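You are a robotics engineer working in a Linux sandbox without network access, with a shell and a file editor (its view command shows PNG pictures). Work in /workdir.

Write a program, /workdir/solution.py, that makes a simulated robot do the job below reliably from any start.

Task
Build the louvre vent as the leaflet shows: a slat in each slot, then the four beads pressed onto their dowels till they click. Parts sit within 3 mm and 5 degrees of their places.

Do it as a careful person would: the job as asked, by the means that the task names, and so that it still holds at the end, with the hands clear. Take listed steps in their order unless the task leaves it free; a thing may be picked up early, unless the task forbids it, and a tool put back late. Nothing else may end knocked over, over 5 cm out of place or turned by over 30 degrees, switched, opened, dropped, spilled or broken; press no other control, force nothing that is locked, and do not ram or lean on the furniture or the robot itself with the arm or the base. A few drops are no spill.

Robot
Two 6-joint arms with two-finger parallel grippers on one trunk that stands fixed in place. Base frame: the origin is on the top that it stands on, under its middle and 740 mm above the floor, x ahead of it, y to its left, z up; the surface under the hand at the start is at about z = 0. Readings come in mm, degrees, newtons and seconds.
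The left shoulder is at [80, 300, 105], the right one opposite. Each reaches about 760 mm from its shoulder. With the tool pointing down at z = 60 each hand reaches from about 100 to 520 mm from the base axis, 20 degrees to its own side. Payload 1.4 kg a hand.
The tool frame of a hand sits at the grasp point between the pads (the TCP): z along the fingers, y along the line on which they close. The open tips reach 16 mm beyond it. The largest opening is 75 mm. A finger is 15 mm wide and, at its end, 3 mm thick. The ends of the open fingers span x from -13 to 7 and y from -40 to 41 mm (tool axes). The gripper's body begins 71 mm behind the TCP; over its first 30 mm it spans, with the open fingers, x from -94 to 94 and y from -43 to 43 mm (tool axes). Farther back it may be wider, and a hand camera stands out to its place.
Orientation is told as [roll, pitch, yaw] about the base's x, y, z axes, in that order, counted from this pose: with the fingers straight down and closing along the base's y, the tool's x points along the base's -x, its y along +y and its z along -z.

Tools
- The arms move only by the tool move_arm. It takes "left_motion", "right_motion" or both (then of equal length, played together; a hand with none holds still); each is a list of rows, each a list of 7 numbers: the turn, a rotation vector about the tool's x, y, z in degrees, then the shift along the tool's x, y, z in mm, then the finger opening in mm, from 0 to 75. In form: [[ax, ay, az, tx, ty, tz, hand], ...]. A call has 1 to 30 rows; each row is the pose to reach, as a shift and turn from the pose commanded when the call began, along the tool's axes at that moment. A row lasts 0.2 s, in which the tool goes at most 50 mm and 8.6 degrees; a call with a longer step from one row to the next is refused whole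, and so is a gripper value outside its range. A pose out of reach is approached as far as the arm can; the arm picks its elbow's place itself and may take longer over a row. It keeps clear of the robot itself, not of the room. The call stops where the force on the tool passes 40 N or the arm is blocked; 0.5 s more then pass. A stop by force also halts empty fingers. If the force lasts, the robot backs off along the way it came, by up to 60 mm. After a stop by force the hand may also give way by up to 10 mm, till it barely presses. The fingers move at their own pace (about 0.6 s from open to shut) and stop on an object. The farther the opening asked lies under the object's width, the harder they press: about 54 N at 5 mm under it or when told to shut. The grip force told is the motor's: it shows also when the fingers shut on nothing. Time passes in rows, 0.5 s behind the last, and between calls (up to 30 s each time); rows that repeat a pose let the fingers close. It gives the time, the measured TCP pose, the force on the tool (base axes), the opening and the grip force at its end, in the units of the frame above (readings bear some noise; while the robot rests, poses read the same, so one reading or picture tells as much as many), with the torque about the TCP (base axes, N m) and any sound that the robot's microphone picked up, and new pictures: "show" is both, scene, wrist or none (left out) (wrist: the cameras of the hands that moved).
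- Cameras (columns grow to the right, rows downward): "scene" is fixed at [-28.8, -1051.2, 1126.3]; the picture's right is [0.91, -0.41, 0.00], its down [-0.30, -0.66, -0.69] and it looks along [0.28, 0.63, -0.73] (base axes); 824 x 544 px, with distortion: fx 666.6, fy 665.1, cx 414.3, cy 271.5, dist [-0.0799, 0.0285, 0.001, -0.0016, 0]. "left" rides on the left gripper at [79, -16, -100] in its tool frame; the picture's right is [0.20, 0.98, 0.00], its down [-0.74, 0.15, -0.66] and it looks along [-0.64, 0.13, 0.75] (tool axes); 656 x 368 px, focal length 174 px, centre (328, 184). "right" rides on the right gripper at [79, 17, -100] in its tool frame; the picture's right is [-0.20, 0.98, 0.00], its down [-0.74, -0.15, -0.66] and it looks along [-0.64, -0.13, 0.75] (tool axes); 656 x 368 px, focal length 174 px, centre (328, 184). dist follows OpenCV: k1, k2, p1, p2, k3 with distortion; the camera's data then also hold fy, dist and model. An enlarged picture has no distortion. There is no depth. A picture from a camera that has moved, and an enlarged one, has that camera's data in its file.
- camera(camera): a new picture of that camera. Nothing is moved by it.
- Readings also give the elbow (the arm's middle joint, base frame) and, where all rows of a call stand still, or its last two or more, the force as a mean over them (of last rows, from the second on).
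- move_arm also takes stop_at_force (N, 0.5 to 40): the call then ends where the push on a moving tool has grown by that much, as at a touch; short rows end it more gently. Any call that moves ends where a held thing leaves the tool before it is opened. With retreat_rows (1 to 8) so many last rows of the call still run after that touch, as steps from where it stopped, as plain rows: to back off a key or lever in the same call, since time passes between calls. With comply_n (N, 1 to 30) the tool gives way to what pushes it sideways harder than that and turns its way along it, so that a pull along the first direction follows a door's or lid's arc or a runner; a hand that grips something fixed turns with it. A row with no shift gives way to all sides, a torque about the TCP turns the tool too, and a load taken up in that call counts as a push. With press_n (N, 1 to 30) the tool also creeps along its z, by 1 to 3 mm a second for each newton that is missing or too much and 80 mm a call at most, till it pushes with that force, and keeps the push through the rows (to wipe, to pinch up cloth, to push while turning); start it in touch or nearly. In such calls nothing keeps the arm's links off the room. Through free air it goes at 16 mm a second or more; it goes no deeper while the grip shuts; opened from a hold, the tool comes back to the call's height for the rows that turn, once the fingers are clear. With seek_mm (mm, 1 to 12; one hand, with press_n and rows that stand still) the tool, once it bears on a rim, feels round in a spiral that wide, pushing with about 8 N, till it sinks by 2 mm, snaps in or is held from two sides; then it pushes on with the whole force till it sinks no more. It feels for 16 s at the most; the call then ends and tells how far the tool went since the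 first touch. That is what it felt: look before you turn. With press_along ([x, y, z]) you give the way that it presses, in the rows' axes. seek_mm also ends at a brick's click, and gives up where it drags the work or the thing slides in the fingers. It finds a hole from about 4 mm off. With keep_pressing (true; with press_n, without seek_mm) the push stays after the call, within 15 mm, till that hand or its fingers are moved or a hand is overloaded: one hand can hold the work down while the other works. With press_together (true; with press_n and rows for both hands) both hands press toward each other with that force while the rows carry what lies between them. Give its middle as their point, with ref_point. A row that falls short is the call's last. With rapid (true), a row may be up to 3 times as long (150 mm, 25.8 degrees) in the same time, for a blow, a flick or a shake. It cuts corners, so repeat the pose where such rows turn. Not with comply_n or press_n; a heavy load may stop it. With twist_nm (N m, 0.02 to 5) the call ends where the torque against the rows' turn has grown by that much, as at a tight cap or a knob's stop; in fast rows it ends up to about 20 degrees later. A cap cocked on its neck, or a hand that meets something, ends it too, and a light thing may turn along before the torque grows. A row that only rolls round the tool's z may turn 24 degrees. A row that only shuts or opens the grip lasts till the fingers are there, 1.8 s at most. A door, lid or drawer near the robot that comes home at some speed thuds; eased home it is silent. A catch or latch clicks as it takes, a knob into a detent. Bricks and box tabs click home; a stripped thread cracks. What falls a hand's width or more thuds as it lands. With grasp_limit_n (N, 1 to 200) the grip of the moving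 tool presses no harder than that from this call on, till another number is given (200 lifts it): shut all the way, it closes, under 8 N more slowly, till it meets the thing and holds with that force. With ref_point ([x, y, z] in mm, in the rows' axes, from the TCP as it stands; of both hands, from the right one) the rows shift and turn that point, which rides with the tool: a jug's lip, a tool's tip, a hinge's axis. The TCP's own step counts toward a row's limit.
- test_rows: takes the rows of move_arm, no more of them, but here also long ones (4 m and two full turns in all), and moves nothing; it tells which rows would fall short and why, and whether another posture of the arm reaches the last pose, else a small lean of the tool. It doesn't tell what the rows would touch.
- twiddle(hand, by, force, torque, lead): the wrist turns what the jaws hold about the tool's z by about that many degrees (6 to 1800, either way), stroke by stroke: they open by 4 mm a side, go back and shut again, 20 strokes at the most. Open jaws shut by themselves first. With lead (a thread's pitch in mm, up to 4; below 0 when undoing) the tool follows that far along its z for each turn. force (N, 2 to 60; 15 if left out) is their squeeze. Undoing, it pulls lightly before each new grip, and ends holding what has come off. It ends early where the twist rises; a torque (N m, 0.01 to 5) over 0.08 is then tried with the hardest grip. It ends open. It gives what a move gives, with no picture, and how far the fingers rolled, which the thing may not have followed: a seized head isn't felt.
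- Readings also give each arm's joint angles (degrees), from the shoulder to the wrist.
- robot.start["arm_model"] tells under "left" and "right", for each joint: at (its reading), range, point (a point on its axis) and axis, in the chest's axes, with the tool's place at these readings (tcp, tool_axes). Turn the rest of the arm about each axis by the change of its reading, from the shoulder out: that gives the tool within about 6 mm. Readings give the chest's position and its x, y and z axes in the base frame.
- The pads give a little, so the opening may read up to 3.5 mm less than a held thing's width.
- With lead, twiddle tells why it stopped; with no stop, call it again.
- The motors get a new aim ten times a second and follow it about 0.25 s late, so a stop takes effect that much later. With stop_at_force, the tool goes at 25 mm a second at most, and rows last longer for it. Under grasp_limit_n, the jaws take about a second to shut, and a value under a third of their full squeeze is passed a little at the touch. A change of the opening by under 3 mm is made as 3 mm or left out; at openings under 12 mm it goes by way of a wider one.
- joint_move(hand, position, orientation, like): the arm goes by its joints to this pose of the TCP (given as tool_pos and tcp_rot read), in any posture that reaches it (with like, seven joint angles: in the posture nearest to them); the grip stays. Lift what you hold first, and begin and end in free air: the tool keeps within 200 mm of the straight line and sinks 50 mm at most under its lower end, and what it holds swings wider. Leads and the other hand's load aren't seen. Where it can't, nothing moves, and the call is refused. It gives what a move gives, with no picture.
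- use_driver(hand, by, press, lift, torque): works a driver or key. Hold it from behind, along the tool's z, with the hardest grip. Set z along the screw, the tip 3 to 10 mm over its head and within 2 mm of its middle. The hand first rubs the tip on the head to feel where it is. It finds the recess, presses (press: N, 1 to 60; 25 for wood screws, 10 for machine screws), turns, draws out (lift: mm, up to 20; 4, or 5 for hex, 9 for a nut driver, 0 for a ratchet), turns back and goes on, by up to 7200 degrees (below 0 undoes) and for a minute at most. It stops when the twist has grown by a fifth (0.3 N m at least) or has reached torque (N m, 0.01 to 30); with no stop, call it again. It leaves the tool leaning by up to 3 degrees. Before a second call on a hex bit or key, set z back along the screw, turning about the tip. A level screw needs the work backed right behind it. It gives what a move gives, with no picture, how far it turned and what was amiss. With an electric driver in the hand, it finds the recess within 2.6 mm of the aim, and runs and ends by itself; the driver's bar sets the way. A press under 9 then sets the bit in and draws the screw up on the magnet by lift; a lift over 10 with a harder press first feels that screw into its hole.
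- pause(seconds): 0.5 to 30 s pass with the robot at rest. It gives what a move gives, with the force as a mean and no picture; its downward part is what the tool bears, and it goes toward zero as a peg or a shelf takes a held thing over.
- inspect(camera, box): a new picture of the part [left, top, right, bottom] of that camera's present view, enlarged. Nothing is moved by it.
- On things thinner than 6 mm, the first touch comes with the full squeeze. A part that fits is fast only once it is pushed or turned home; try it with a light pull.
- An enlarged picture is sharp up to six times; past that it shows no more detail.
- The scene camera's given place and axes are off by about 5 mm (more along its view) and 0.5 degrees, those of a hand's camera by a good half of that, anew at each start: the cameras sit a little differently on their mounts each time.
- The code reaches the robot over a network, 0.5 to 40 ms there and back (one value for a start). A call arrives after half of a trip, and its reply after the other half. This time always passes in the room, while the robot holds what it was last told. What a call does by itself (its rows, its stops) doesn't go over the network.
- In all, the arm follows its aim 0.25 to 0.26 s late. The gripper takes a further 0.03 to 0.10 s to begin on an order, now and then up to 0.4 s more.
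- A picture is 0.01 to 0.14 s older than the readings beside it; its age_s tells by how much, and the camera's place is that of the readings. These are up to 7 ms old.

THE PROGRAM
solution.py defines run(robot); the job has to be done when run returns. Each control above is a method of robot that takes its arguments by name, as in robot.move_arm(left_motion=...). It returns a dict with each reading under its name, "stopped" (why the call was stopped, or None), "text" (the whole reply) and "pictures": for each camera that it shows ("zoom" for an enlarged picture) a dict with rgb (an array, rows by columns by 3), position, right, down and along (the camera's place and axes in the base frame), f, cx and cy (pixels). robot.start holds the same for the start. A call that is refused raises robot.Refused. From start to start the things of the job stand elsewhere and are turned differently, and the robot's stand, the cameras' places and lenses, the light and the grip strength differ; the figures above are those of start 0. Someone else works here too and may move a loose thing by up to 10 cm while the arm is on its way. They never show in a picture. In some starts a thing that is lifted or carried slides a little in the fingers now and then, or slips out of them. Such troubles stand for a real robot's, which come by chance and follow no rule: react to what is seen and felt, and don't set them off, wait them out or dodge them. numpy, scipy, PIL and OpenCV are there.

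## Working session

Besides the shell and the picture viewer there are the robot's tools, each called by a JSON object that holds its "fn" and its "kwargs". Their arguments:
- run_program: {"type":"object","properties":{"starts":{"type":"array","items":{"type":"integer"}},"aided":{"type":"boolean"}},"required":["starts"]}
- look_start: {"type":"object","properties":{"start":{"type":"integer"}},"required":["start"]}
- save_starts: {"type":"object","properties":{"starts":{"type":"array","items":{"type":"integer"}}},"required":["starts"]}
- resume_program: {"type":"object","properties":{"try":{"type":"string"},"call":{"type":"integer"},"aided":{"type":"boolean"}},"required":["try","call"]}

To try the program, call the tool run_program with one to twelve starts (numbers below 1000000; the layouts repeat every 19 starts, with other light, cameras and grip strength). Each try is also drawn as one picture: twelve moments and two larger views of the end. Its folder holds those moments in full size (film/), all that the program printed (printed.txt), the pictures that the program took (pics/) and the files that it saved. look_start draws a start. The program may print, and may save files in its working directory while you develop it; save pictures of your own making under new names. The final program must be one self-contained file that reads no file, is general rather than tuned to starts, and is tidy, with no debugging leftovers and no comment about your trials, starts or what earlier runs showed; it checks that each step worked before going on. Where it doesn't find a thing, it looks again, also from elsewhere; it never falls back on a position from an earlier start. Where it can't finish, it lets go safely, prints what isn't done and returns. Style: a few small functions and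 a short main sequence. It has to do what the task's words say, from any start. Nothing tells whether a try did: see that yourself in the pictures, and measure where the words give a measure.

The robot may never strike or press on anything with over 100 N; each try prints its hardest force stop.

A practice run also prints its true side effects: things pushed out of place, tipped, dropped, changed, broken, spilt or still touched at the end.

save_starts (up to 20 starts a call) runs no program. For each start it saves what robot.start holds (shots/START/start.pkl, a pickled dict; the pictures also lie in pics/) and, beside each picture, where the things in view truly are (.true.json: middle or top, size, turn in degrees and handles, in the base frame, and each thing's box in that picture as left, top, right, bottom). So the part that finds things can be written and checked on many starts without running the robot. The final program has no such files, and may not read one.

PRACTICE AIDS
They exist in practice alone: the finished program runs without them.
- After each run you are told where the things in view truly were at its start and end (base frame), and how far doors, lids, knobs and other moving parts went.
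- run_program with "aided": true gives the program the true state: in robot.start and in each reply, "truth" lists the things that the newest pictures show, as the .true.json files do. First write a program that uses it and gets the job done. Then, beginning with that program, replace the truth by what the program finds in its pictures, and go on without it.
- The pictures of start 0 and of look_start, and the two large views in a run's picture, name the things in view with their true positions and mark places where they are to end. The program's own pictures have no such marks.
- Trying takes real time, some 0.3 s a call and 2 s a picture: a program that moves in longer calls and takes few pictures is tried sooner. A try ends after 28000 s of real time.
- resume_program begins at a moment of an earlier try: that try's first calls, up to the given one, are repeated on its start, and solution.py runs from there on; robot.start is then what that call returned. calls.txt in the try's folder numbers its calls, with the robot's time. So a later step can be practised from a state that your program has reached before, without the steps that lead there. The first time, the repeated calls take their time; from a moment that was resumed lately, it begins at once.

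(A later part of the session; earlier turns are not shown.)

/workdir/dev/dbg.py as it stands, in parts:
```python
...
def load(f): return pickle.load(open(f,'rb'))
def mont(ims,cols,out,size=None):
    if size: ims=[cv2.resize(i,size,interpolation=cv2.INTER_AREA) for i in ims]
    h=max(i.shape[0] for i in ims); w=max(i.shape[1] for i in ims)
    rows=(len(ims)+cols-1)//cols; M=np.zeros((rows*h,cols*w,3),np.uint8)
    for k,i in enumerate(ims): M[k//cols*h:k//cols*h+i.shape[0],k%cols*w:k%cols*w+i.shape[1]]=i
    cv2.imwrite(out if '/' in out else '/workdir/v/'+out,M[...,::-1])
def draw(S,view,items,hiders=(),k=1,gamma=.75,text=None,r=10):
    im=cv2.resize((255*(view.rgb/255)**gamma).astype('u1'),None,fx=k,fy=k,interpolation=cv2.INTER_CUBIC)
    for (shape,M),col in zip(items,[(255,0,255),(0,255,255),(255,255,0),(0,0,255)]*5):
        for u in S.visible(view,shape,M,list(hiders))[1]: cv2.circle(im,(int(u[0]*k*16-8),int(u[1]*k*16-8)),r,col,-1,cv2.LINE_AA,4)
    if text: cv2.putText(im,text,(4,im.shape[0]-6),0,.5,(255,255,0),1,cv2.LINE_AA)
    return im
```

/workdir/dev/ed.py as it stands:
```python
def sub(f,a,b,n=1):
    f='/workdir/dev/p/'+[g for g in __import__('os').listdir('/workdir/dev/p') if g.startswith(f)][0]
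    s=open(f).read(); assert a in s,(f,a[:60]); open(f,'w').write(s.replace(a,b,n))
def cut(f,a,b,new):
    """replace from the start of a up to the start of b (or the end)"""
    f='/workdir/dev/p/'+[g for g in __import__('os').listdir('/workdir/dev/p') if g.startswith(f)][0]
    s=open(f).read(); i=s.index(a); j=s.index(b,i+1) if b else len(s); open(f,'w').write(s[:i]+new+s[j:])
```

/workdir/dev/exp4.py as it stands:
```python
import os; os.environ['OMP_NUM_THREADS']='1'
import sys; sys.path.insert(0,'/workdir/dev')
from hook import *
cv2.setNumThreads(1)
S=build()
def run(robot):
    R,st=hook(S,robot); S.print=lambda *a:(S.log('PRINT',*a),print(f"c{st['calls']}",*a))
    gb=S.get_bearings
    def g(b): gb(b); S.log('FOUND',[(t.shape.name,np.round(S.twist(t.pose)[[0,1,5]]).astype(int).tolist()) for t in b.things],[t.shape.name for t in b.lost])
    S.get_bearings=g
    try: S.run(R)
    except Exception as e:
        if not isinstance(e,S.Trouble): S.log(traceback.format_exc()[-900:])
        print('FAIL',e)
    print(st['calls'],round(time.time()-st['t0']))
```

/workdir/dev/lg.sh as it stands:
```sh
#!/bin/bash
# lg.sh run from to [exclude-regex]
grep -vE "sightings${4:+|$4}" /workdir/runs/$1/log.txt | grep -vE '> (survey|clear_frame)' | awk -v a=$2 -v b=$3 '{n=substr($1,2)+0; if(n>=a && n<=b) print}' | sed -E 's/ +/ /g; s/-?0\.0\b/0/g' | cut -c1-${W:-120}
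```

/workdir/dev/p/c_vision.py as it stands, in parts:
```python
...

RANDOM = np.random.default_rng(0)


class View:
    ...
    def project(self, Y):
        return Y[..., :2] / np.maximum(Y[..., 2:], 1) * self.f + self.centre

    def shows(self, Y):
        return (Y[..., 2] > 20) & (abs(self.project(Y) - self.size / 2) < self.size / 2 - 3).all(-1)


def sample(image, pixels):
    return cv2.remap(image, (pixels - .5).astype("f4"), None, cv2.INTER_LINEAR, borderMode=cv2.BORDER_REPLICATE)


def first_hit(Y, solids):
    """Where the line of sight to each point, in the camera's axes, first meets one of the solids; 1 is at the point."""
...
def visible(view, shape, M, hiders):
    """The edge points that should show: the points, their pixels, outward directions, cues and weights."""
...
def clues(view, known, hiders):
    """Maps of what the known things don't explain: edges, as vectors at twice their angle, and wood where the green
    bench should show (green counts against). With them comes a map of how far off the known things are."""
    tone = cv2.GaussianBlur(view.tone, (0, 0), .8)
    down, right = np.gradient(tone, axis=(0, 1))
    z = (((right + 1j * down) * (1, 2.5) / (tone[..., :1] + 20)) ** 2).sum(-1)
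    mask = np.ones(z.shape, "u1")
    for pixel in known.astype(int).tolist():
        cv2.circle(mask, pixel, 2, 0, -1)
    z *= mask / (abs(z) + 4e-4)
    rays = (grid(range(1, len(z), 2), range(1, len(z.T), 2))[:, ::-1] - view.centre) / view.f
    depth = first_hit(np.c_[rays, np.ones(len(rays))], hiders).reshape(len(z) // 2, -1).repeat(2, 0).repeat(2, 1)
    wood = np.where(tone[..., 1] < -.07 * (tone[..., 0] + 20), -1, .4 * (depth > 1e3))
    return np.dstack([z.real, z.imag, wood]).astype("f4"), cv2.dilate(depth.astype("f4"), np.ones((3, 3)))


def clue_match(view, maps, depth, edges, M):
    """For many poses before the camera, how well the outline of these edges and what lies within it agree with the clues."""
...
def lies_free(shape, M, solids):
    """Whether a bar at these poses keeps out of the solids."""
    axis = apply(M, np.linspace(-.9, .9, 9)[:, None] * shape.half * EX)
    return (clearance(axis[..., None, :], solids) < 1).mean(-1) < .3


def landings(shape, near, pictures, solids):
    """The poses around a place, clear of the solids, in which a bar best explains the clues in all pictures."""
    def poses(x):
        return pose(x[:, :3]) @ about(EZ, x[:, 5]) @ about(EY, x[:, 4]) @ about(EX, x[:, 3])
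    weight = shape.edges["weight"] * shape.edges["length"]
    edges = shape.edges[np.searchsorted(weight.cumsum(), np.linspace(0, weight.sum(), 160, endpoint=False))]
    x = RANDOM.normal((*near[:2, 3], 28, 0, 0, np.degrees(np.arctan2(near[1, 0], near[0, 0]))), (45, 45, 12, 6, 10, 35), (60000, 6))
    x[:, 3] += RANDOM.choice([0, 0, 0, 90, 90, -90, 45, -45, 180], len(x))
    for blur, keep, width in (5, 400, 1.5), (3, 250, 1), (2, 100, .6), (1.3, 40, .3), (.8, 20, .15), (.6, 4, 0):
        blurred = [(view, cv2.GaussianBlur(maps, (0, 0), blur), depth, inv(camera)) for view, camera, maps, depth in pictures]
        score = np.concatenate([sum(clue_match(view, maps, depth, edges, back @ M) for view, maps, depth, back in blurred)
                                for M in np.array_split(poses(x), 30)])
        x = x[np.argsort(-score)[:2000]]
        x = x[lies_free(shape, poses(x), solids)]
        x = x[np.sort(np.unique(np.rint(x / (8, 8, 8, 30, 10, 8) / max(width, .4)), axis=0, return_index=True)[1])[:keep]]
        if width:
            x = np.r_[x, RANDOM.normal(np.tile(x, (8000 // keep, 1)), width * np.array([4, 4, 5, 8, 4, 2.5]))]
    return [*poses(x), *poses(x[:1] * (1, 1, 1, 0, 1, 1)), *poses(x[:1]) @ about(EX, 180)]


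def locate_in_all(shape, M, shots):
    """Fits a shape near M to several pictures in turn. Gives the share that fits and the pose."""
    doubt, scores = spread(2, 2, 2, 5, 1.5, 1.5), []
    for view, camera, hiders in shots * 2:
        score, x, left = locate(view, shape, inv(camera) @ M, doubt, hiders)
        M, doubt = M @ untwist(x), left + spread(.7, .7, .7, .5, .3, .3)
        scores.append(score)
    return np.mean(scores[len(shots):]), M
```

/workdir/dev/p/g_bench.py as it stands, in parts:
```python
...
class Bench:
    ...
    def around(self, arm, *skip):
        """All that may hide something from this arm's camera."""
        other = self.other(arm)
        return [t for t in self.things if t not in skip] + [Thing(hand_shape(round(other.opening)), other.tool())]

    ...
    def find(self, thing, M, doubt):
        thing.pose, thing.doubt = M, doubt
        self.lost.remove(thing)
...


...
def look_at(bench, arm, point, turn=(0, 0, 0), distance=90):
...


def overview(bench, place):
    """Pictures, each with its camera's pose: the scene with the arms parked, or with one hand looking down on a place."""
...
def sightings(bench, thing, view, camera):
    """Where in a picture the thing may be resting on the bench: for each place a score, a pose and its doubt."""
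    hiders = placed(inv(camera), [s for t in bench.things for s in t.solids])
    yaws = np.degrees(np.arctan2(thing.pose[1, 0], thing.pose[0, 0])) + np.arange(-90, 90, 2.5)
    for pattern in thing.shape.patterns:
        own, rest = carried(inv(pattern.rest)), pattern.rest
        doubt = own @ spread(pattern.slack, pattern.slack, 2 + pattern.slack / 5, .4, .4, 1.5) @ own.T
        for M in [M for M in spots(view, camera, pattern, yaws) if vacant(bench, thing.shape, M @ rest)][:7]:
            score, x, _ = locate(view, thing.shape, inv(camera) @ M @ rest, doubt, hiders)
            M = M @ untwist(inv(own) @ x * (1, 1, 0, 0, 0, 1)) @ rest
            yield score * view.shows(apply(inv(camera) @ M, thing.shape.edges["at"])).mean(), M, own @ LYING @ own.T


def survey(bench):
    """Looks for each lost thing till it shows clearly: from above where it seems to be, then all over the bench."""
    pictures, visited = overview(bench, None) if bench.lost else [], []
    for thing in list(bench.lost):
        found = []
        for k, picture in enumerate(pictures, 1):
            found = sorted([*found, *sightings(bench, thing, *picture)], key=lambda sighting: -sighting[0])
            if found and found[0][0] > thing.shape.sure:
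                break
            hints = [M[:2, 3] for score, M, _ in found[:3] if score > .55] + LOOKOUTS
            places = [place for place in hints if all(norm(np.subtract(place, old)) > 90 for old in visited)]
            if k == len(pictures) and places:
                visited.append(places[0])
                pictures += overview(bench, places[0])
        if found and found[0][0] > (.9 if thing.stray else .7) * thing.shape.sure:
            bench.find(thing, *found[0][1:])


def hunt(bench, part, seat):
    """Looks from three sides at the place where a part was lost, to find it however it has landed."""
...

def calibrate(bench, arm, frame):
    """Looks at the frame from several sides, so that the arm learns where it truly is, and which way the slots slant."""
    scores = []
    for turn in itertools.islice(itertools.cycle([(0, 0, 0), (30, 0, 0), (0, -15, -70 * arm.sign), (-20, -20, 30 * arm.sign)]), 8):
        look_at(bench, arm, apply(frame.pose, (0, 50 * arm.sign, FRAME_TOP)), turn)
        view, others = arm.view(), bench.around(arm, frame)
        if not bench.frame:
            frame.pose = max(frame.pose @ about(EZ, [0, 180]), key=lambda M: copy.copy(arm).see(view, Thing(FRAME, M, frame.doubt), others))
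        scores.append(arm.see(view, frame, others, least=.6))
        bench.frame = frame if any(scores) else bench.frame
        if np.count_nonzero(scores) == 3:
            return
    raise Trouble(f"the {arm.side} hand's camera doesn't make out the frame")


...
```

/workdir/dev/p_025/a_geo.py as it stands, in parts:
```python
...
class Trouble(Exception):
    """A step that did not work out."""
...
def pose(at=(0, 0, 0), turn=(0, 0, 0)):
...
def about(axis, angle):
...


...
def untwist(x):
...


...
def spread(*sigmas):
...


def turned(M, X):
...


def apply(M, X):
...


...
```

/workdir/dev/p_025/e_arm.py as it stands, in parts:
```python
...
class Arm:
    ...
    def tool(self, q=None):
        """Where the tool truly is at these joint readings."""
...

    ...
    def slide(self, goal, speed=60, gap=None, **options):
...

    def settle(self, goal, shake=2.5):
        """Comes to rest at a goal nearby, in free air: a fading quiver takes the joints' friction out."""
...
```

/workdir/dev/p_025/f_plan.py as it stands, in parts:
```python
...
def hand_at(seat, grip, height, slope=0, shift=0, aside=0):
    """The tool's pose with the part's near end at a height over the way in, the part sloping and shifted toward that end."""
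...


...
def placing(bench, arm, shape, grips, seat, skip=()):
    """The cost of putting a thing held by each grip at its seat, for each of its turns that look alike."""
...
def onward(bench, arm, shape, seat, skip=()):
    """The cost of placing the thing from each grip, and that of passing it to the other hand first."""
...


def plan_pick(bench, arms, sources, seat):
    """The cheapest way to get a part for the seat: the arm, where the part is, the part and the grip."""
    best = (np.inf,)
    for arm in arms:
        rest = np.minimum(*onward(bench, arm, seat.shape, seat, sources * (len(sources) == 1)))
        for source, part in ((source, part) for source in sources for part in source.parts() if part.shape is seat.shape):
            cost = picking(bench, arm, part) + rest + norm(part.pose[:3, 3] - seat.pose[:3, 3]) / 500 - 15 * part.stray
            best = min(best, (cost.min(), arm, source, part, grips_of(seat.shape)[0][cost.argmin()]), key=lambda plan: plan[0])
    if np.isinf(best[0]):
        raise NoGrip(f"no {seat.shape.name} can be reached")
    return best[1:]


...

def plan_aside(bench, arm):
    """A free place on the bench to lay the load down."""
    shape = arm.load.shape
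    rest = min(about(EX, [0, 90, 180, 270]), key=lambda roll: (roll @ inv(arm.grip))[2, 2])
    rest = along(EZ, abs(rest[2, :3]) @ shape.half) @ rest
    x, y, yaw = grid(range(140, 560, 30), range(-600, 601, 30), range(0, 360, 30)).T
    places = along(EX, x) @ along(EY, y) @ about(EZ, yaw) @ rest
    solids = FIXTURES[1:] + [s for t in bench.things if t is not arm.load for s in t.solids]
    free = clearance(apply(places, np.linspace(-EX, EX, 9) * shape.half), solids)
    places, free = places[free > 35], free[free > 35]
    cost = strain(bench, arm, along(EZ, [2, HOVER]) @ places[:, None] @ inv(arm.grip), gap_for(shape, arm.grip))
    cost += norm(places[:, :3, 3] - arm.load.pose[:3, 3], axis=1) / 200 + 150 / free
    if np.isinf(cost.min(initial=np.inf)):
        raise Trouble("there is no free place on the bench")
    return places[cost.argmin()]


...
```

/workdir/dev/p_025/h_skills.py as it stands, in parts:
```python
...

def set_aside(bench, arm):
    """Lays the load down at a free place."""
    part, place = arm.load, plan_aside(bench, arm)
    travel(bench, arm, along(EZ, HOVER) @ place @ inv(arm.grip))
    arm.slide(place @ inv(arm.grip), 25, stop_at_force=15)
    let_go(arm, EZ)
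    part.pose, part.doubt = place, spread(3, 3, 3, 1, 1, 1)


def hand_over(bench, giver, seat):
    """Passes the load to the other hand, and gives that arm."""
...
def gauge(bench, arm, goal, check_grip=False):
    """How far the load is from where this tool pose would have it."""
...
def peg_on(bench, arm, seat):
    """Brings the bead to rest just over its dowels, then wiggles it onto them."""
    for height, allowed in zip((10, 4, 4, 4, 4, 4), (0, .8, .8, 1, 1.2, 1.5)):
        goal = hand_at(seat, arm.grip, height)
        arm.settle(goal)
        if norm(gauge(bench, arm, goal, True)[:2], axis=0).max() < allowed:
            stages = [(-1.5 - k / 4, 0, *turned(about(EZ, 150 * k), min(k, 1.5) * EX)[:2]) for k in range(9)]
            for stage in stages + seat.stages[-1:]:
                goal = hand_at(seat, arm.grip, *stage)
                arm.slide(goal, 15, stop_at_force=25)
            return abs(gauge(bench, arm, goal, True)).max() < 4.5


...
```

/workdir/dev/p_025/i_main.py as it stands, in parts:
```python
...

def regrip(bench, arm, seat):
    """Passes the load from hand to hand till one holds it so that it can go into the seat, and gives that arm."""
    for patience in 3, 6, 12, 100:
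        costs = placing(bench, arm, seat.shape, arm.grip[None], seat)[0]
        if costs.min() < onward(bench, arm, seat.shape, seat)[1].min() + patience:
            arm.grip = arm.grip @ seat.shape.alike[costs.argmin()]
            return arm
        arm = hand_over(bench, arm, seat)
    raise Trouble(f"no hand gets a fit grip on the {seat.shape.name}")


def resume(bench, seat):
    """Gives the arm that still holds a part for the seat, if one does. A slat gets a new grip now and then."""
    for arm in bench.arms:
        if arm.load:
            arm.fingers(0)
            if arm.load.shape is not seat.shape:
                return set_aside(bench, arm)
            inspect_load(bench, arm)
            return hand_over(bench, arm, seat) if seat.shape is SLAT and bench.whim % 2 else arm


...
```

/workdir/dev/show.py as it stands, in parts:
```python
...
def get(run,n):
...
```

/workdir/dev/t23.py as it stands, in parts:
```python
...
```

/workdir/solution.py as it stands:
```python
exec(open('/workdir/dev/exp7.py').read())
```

View /workdir/v/a.png

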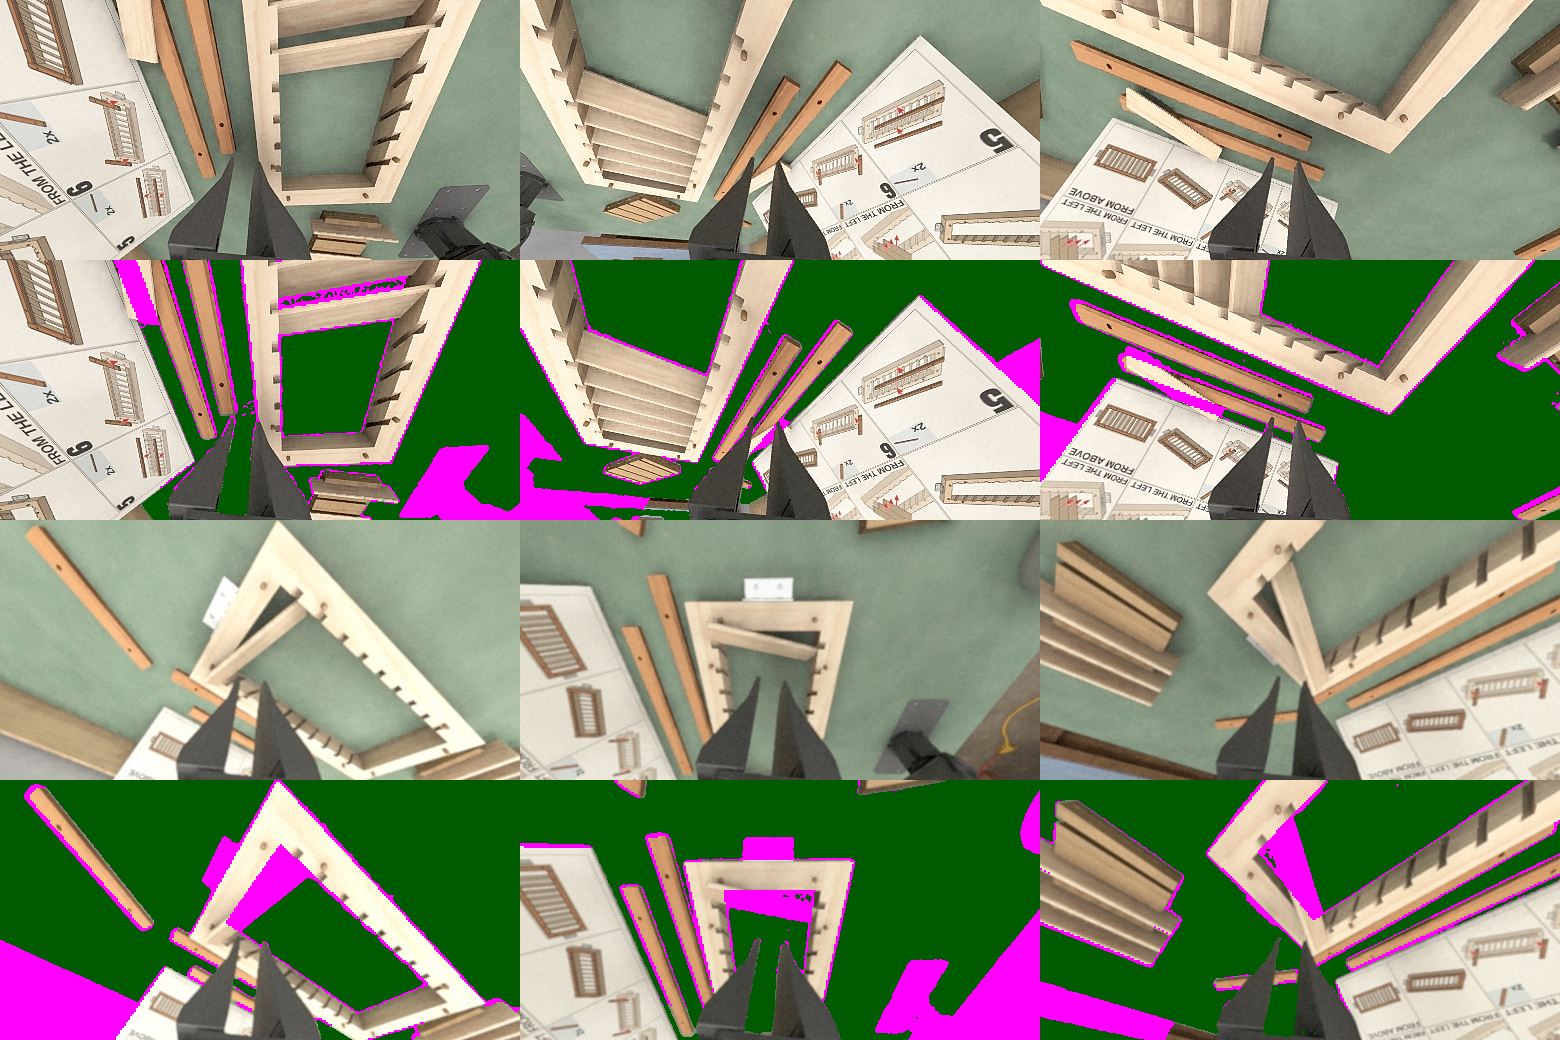

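```bash
cd /workdir/dev; cat > /tmp/e.py <<'E'
from ed import *
sub('c',"    wood = np.where(tone[..., 1] < -.07 * (tone[..., 0] + 20), -1, .4 * (depth > 1e3))\n","""    redness = tone[..., 1] / (tone[..., 0] + 20)
    wood = .4 * (redness > .01) * (depth > 1e3) - (redness < -.07)
""")
cut('c','def landings(','def locate_in_all(','''def distinct(x, count):
    """The numbers of the first rows that each lie more than 1 from all those chosen before."""
    chosen, left = [], np.arange(len(x))
    while len(left) and len(chosen) < count:
        chosen.append(left[0])
        left = left[norm(x[left] - x[left[0]], axis=1) > 1]
    return chosen


def landings(shape, near, pictures, solids):
    """The poses around a place, clear of the solids, in which a bar best explains the clues in all pictures."""
    def poses(x):
        return pose(x[:, :3]) @ about(EZ, x[:, 5]) @ about(EY, x[:, 4]) @ about(EX, x[:, 3])
    weight = shape.edges["weight"] * shape.edges["length"]
    edges = shape.edges[np.searchsorted(weight.cumsum(), np.linspace(0, weight.sum(), 160, endpoint=False))]
    x = RANDOM.normal(0, (45, 45, 12, 6, 10, 35), (90000, 6))
    x[::3] *= (2.5, 2.5, 1, 1, 1, 2.5)
    x += (*near[:2, 3], 28, 0, 0, np.degrees(np.arctan2(near[1, 0], near[0, 0])))
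    x[:, 3] += RANDOM.choice([0, 0, 90, 90, 45, -45], len(x))
    for blur, keep, width in (5, 400, 1.5), (3, 250, 1), (2, 100, .6), (1.3, 40, .3), (.8, 20, .15), (.6, 8, 0):
        blurred = [(view, cv2.GaussianBlur(maps, (0, 0), blur), depth, inv(camera)) for view, camera, maps, depth in pictures]
        score = np.concatenate([sum(clue_match(view, maps, depth, edges, back @ M) for view, maps, depth, back in blurred)
                                for M in np.array_split(poses(x), 30)])
        x = x[np.argsort(-score)[:6000]]
        x = x[lies_free(shape, poses(x), solids)]
        x = x[distinct(x / (12, 8, 8, 30, 10, 8), keep)]
        if width:
            x = np.r_[x, RANDOM.normal(np.tile(x, (8000 // keep, 1)), width * np.array([4, 4, 5, 8, 4, 2.5]))]
    likeliest = poses(np.r_[x[:1], x[:1] * (1, 1, 1, 0, 1, 1)])
    return [*poses(x[1:]), *likeliest, *likeliest @ about(EX, 180)]


''')
E
PYTHONPATH=.:$PYTHONPATH python3 /tmp/e.py; (timeout 570 python3 t24.py 0 1 2 3 4 5 6 7 8 > /tmp/o1 &  timeout 570 python3 t24.py 9 10 11 12 13 14 15 16 17 18 > /tmp/o2; wait); cat /tmp/o1 /tmp/o2
```

```text
0 19s [0.07, 0.87, 0.88, 0.87, 0.84, 0.68, 0.48, 0.43, 0.86, 0.3, 0.86, 0.2] [  37. -240.    5.  -90.    2.   -0.]
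1 19s [0.86, 0.29, 0.86, 0.29, 0.27, 0.82, 0.73, 0.86, 0.85, 0.43, 0.85, 0.44] [   7. -100.   19.    0.   59. -170.]
2 20s [0.86, 0.73, 0.41, 0.44, 0.34, 0.61, 0.31, 0.55, 0.41, 0.43, 0.41, 0.43] [ -0. -31.  20.  38.   0.  -0.]
3 20s [0.86, 0.33, 0.46, 0.69, 0.29, 0.4, 0.23, 0.39, 0.3, 0.33, 0.3, 0.33] [ 0. 70. 20. 38.  0. -0.]
4 18s [0.07, 0.39, 0.46, 0.45, 0.75, 0.51, 0.38, 0.33, 0.84, 0.84, 0.84, 0.84] [-38. 375.  27. 180.   7.   1.]
5 18s [0.18, 0.74, 0.72, 0.73, 0.52, 0.79, 0.31, 0.69, 0.78, 0.22, 0.78, 0.27] [  13. -147.   33.   58.  -29.  -11.]
6 19s [0.05, 0.51, 0.54, 0.37, 0.38, 0.43, 0.73, 0.29, 0.87, 0.87, 0.87, 0.87] [-131. -263.   29.  177.  -30.    0.]
7 19s [0.86, 0.85, 0.5, 0.34, 0.85, 0.85, 0.73, 0.57, 0.75, 0.39, 0.75, 0.39] [  0. -32.  20.  38.   0.  -0.]
8 21s [0.22, 0.66, 0.42, 0.48, 0.43, 0.47, 0.59, 0.42, 0.53, 0.17, 0.53, 0.16] [  6.  10.  43. -88.  -2.  -1.]
9 19s [0.02, 0.61, 0.54, 0.48, 0.6, 0.38, 0.63, 0.51, 0.81, 0.81, 0.81, 0.81] [ -34. -368.   28.   -0.   -0.  -36.]
10 19s [0.15, 0.49, 0.48, 0.67, 0.47, 0.38, 0.33, 0.35, 0.78, 0.54, 0.78, 0.53] [   2.  -80.   35. -139.   12.  -28.]
11 19s [0.05, 0.89, 0.89, 0.79, 0.57, 0.64, 0.84, 0.58, 0.89, 0.43, 0.89, 0.43] [-43. 370.  24.  88.  -7.  -7.]
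12 19s [0.02, 0.72, 0.88, 0.49, 0.53, 0.6, 0.45, 0.55, 0.73, 0.48, 0.73, 0.5] [-36. 398.  32.  22.  -5. -12.]
13 19s [0.25, 0.38, 0.44, 0.45, 0.37, 0.4, 0.4, 0.5, 0.35, 0.3, 0.34, 0.31] [133.  33.  19. -11. -13.  90.]
14 18s [0.17, 0.63, 0.56, 0.44, 0.4, 0.37, 0.28, 0.59, 0.69, 0.48, 0.69, 0.48] [   8. -148.   32.   13.  150.   58.]
15 19s [0.04, 0.69, 0.63, 0.4, 0.44, 0.42, 0.38, 0.43, 0.82, 0.82, 0.81, 0.82] [-132. -401.   27.   -0.   -1.    6.]
16 19s [0.05, 0.52, 0.38, 0.36, 0.42, 0.46, 0.46, 0.51, 0.72, 0.72, 0.72, 0.72] [-67. 349.  28. 178.  24.   2.]
17 19s [0.06, 0.48, 0.67, 0.31, 0.51, 0.53, 0.4, 0.34, 0.84, 0.8, 0.84, 0.79] [ -80.  390.   28. -178.  -25.   -1.]
18 20s [0.85, 0.35, 0.45, 0.37, 0.4, 0.38, 0.34, 0.34, 0.38, 0.37, 0.37, 0.34] [ -0. 138.  20.  39.   0.  -0.]
```

```bash
cd /workdir/dev; cat > /tmp/e.py <<'E'
from ed import *
sub('c','''    def shows(self, Y):''','''    @functools.cached_property
    def redness(self):
        soft = cv2.GaussianBlur(self.tone, (0, 0), .8)
        return soft[..., 1] / (soft[..., 0] + 20)

    def shows(self, Y):''')
sub('c','RANDOM = np.random.default_rng(0)\n','RANDOM = np.random.default_rng(0)\nGREEN = -.07  # the bench is less red than this, and all wood more\n')
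sub('c',"""    redness = tone[..., 1] / (tone[..., 0] + 20)
    wood = .4 * (redness > .01) * (depth > 1e3) - (redness < -.07)
""","""    wood = .4 * (view.redness > .01) * (depth > 1e3) - (view.redness < GREEN)
""")
sub('g',"""            yield score * view.shows(apply(inv(camera) @ M, thing.shape.edges["at"])).mean(), M, own @ LYING @ own.T
""","""            outline, inside = (apply(inv(camera) @ M, thing.shape.edges["at"] * size) for size in (1, .7))
            filled = (sample(view.redness, view.project(inside)[None]) > GREEN).mean() if thing.stray else 1
            yield score * view.shows(outline).mean() * filled, M, own @ LYING @ own.T
""")
cut('g','def survey(','def calibrate(','''def hunt(bench, part, near, *likely):
    """Looks at a place from three sides, to find a part there however it has landed."""
    arm, shots, pictures = bench.arms[int(near[1, 3] < 0)], [], []
    for yaw in np.add((0, 70, -70), 25 * bench.whim):
        look_at(bench, arm, (*near[:2, 3], 20), (0, 0, (yaw + 105) % 210 - 105), 120)
        view = arm.view()
        arm.see(view, bench.frame, bench.around(arm, bench.frame), least=.6)
        camera, hiders = arm.tool() @ arm.eye, arm.hiders(bench.things)
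        known = np.concatenate([visible(view, t.shape, inv(camera) @ t.pose, hiders)[1] for t in bench.things])
        shots.append((view, camera, hiders))
        pictures.append((view, camera, *clues(view, known, hiders)))
    solids = FIXTURES + [s for t in bench.things for s in t.solids]
    fits = [locate_in_all(part.shape, M, shots) for M in [*likely, *landings(part.shape, near, pictures, solids)]]
    fits = [(score + .025 * M[2, 2], M) for score, M in fits if score > .6 and lies_free(part.shape, M, solids)]
    if fits:
        bench.find(part, max(fits, key=lambda fit: fit[0])[1], spread(2, 2, 2, 2, 1, 1))
    return bool(fits)


def survey(bench):
    """Looks for each lost thing till it shows clearly: from above where it seems to be, then all over the bench."""
    pictures, visited = overview(bench, None) if bench.lost else [], []
    for thing in list(bench.lost):
        found = []
        for k, picture in enumerate(pictures, 1):
            found = sorted([*found, *sightings(bench, thing, *picture)], key=lambda sighting: -sighting[0])
            if found and found[0][0] > thing.shape.sure:
                break
            hints = [M[:2, 3] for score, M, _ in found[:3] if score > .55] + LOOKOUTS
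            places = [place for place in hints if all(norm(np.subtract(place, old)) > 90 for old in visited)]
            if k == len(pictures) and places:
                visited.append(places[0])
                pictures += overview(bench, places[0])
        if thing.stray:
            any(hunt(bench, thing, found[i][1]) for i in distinct(np.array([M[:2, 3] / 80 for _, M, _ in found]), 4))
        elif found and found[0][0] > .7 * thing.shape.sure:
            bench.find(thing, *found[0][1:])


def search(bench, seat):
    """Looks for all that is lost. A part that has gone astray may lie in the way, so it isn't given up at once."""
    for part in [t for t in bench.lost if t.stray]:
        hunt(bench, part, part.pose, seat.pose)
    survey(bench)
    for part in bench.lost:
        if part.stray and bench.whim < 4:
            raise Trouble(f"the lost {part.shape.name} isn't found")


''')
sub('f',"- 15 * part.stray","- 15 * (part.stray and part.shape is SLAT)")
sub('f','''def plan_aside(bench, arm):
    """A free place on the bench to lay the load down."""''','''def plan_aside(bench, arm, near):
    """A free place on the bench to lay the load down, as near as may be to a pose."""''')
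sub('f',"norm(places[:, :3, 3] - arm.load.pose[:3, 3], axis=1) / 200","norm(places[:, :3, 3] - near[:3, 3], axis=1) / 100")
sub('h','''def set_aside(bench, arm):
    """Lays the load down at a free place."""
    part, place = arm.load, plan_aside(bench, arm)''','''def set_aside(bench, arm, seat=None):
    """Lays the load down at a free place nearby, or toward a seat."""
    part, place = arm.load, plan_aside(bench, arm, (seat or arm.load).pose)''')
sub('h','''    for height, allowed in zip((10, 4, 4, 4, 4, 4), (0, .8, .8, 1, 1.2, 1.5)):
        goal = hand_at(seat, arm.grip, height)
        arm.settle(goal)
        if norm(gauge(bench, arm, goal, True)[:2], axis=0).max() < allowed:
            stages = [(-1.5 - k / 4, 0, *turned(about(EZ, 150 * k), min(k, 1.5) * EX)[:2]) for k in range(9)]
            for stage in stages + seat.stages[-1:]:
                goal = hand_at(seat, arm.grip, *stage)
                arm.slide(goal, 15, stop_at_force=25)
            return abs(gauge(bench, arm, goal, True)).max() < 4.5
''','''    wiggle = 1.5
    for height, allowed in zip((10, 4, 4, 4, 4, 4, 4, 4), (0, .8, .8, 1, 1.2, 1.5, 1.5, 1.5)):
        goal = hand_at(seat, arm.grip, height)
        arm.slide(goal, 20)
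        arm.settle(goal)
        if norm(gauge(bench, arm, goal, True)[:2], axis=0).max() < allowed:
            stages = [(-1.5 - k / 4, 0, *turned(about(EZ, 150 * k), min(k, wiggle) * EX)[:2]) for k in range(9)]
            for stage in stages + seat.stages[-1:]:
                goal = hand_at(seat, arm.grip, *stage)
                arm.slide(goal, 15, stop_at_force=25)
            if abs(gauge(bench, arm, goal, True)).max() < 4.5:
                return True
            wiggle += 1
''')
cut('i','def regrip(','def resume(','''def regrip(bench, arm, seat):
    """Passes the load from hand to hand till one holds it so that it can go into the seat, and gives that arm."""
    for patience in 3, 6, 100:
        costs = placing(bench, arm, seat.shape, arm.grip[None], seat)[0]
        if costs.min() < onward(bench, arm, seat.shape, seat)[1].min() + patience:
            arm.grip = arm.grip @ seat.shape.alike[costs.argmin()]
            return arm
        if patience < 100:
            arm = hand_over(bench, arm, seat)
    set_aside(bench, arm, seat)
    raise Trouble(f"no hand gets a fit grip on the {seat.shape.name}")


''')
E
PYTHONPATH=.:$PYTHONPATH python3 /tmp/e.py
cat > /tmp/t.py <<'E'
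from t23 import *
for run in ('025_start40','025_start38'):
    for l in open(f'/workdir/runs/{run}/log.txt'):
        m=re.search(r'L(\d+) p\d+ sightings slat (0\.\d+)',l)
        if m and float(m[2])>.76:
            v,sh,M,doubt,hid,(s,x,_)=get(run,m[1]); print(l.split()[0],l.split('@')[1].strip(),m[2],round((sample(v.redness,v.project(apply(M@untwist(x),SLAT.edges['at']*.7))[None])>GREEN).mean(),2),end=' | ')
E
PYTHONPATH=.:$PYTHONPATH python3 /tmp/t.py
```

```text
c345 [ 403. -193.] 0.83 1.0 | c577 [ 345. -252.] 0.82 1.0 | c600 [ 346. -237.] 0.84 1.0 | c678 [417.  -4.] 0.77 1.0 | c678 [417. -43.] 0.77 1.0 | c678 [416. -79.] 0.77 1.0 | c686 [402.  99.] 0.80 1.0 | c686 [402.  48.] 0.80 1.0 | c865 [351. 239.] 0.85 1.0 | c871 [ 265. -244.] 0.81 1.0 | c871 [ 295. -243.] 0.78 1.0 | c956 [414. -83.] 0.79 1.0 | c1113 [ 272. -257.] 0.78 1.0 | c1135 [ 340. -240.] 0.77 1.0 | c1135 [ 316. -240.] 0.78 1.0 | c1135 [ 292. -240.] 0.80 1.0 | c1191 [354. 245.] 0.78 1.0 | c1318 [440. 103.] 0.78 1.0 | c1326 [ 344. -246.] 0.83 1.0 | c1326 [287.  93.] 0.77 1.0 | c360 [448.   0.] 0.81 1.0 | c363 [ 443. -175.] 0.80 1.0 | c381 [ 399. -418.] 0.78 1.0 | 
```

```bash
cd /workdir/dev; cat > /tmp/t.py <<'E'
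from t23 import *
ims=[]
for run in ('025_start40','025_start38'):
    for l in open(f'/workdir/runs/{run}/log.txt'):
        m=re.search(r'L(\d+) p\d+ sightings slat (0\.\d+)',l)
        if m and float(m[2])>.76:
            v,sh,M,doubt,hid,(s,x,_)=get(run,m[1]); Y=apply(M@untwist(x),SLAT.edges['at']*.7); print(m[2],round((first_hit(Y,hid)>1).mean(),2),end=' | ')
            u=v.project(Y.mean(0)).astype(int); im=np.pad(draw(S,v,[(sh,M@untwist(x))],hid,r=6),((100,100),(100,100),(0,0))); ims.append(im[u[1]+20:u[1]+180,u[0]:u[0]+200])
mont(ims,8,'a.png')
E
PYTHONPATH=.:$PYTHONPATH python3 /tmp/t.py
```

```text
0.83 0.0 | 0.82 0.0 | 0.84 0.0 | 0.77 0.0 | 0.77 0.0 | 0.77 0.0 | 0.80 0.0 | 0.80 0.0 | 0.85 0.0 | 0.81 0.0 | 0.78 0.0 | 0.79 0.0 | 0.78 0.0 | 0.77 0.0 | 0.78 0.0 | 0.80 0.0 | 0.78 0.0 | 0.78 0.64 | 0.83 0.0 | 0.77 0.0 | 0.81 0.0 | 0.80 0.0 | 0.78 0.0 | 
```

View /workdir/v/a.png

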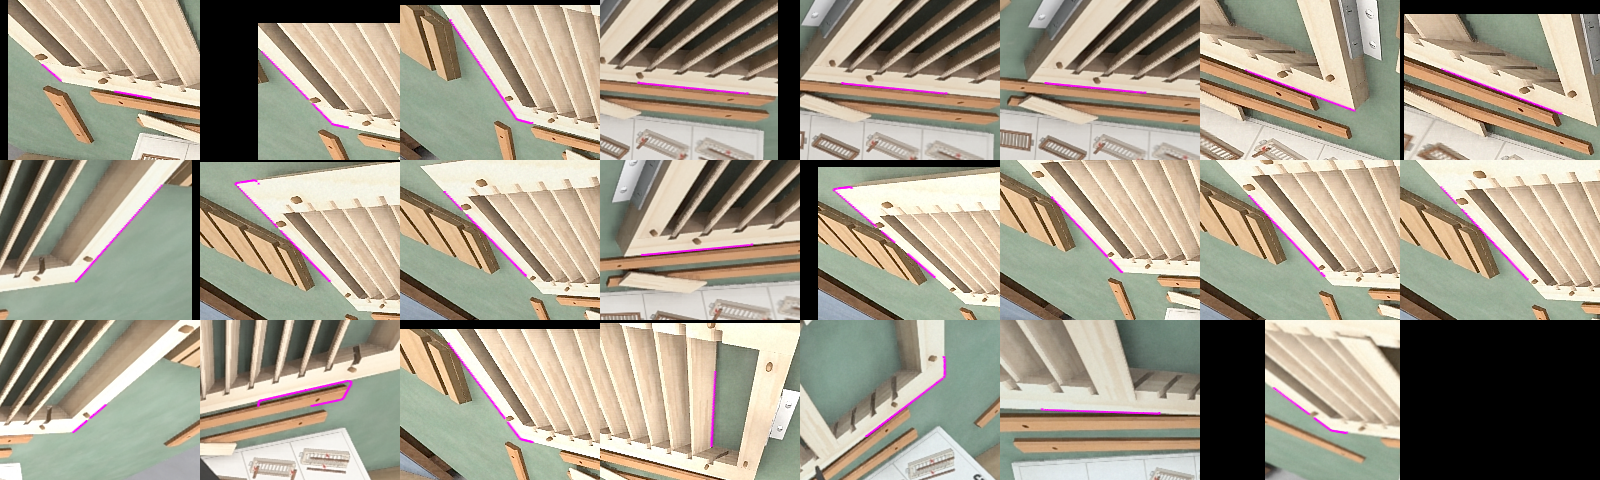

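```bash
cd /workdir/dev; cat > /tmp/e.py <<'E'
from ed import *
sub('c','''    @functools.cached_property
    def redness(self):
        soft = cv2.GaussianBlur(self.tone, (0, 0), .8)
        return soft[..., 1] / (soft[..., 0] + 20)

''','')
sub('c','GREEN = -.07  # the bench is less red than this, and all wood more\n','')
sub('c',"""    wood = .4 * (view.redness > .01) * (depth > 1e3) - (view.redness < GREEN)
""","""    redness = tone[..., 1] / (tone[..., 0] + 20)
    wood = .4 * (redness > .01) * (depth > 1e3) - (redness < -.07)
""")
sub('g',"""            outline, inside = (apply(inv(camera) @ M, thing.shape.edges["at"] * size) for size in (1, .7))
            filled = (sample(view.redness, view.project(inside)[None]) > GREEN).mean() if thing.stray else 1
            yield score * view.shows(outline).mean() * filled, M, own @ LYING @ own.T
""","""            Y = apply(inv(camera) @ M, thing.shape.edges["at"])
            yield score * view.shows(Y).mean() * min(1, 1.6 * (first_hit(Y, hiders) > 1).mean()), M, own @ LYING @ own.T
""")
E
PYTHONPATH=.:$PYTHONPATH python3 /tmp/e.py; timeout 550 python3 mock.py 18 2>&1 | tail; W=150 ./lg.sh 025_start38 444 470 "see_load" | head -50
```

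```text
18 13 ho 4 37s {('r', 0, 0): 8, ('r', 10, 1): 1} {} 
c444 !! TROUBLE offer the slat didn't go in
c444 PRINT Trying again: the slat didn't go in
c446 > offer right seat slat@[330, -116, 20] t1185
c448 L514 p137 see frame 0.91 0.4 0.5 0.7 0 -0.1 0
c448 = misfit [[-0.2,-0.2],[-1.2,-1.3],[-8.8,-8.8]]
c448 > slot_in right seat slat@[330, -116, 20] t1189
c450 L515 p138 see frame 0.92 -0.5 0.8 0.4 0.1 0 0.1
c450 = misfit [[1.7,1.7],[-1.6,-1.9],[0.2,0.5]]
c452 L516 p139 see frame 0.93 -0.4 -0.4 -0.8 0 0.1 0
c452 = misfit [[0.6,0.6],[1.3,1.9],[0.8,1.2]]
c454 L517 p140 see frame 0.93 0.4 -0.2 0 -0.1 0 0
c454 = misfit [[0.2,0.2],[-0.1,0.3],[-0.6,-0.6]]
c465 STOP stopped in row 7 (right hand): the force on the tool changed by as much as was asked; the commanded pose now l
c465 = misfit [[-2.5,-2.5],[11.7,8.8],[18.7,17.9]]
c466 !! TROUBLE offer the slat didn't go in
c466 PRINT Trying again: the slat didn't go in
c468 > hand_over right seat slat@[330, -116, 20] t1222
c468 = plan_meeting [300, 0, 210, 0, -127, 127] [0, 0, 21, 0, 0, -180]
```

```bash
cd /workdir; du -sh runs; df -h . | tail -1; rm -rf runs/022* runs/024*; echo "exec(open('/workdir/dev/exp4.py').read())" > solution.py
```

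```text
4.6G	runs
/dev/vda        252G  6.2G   75G   8% /
```

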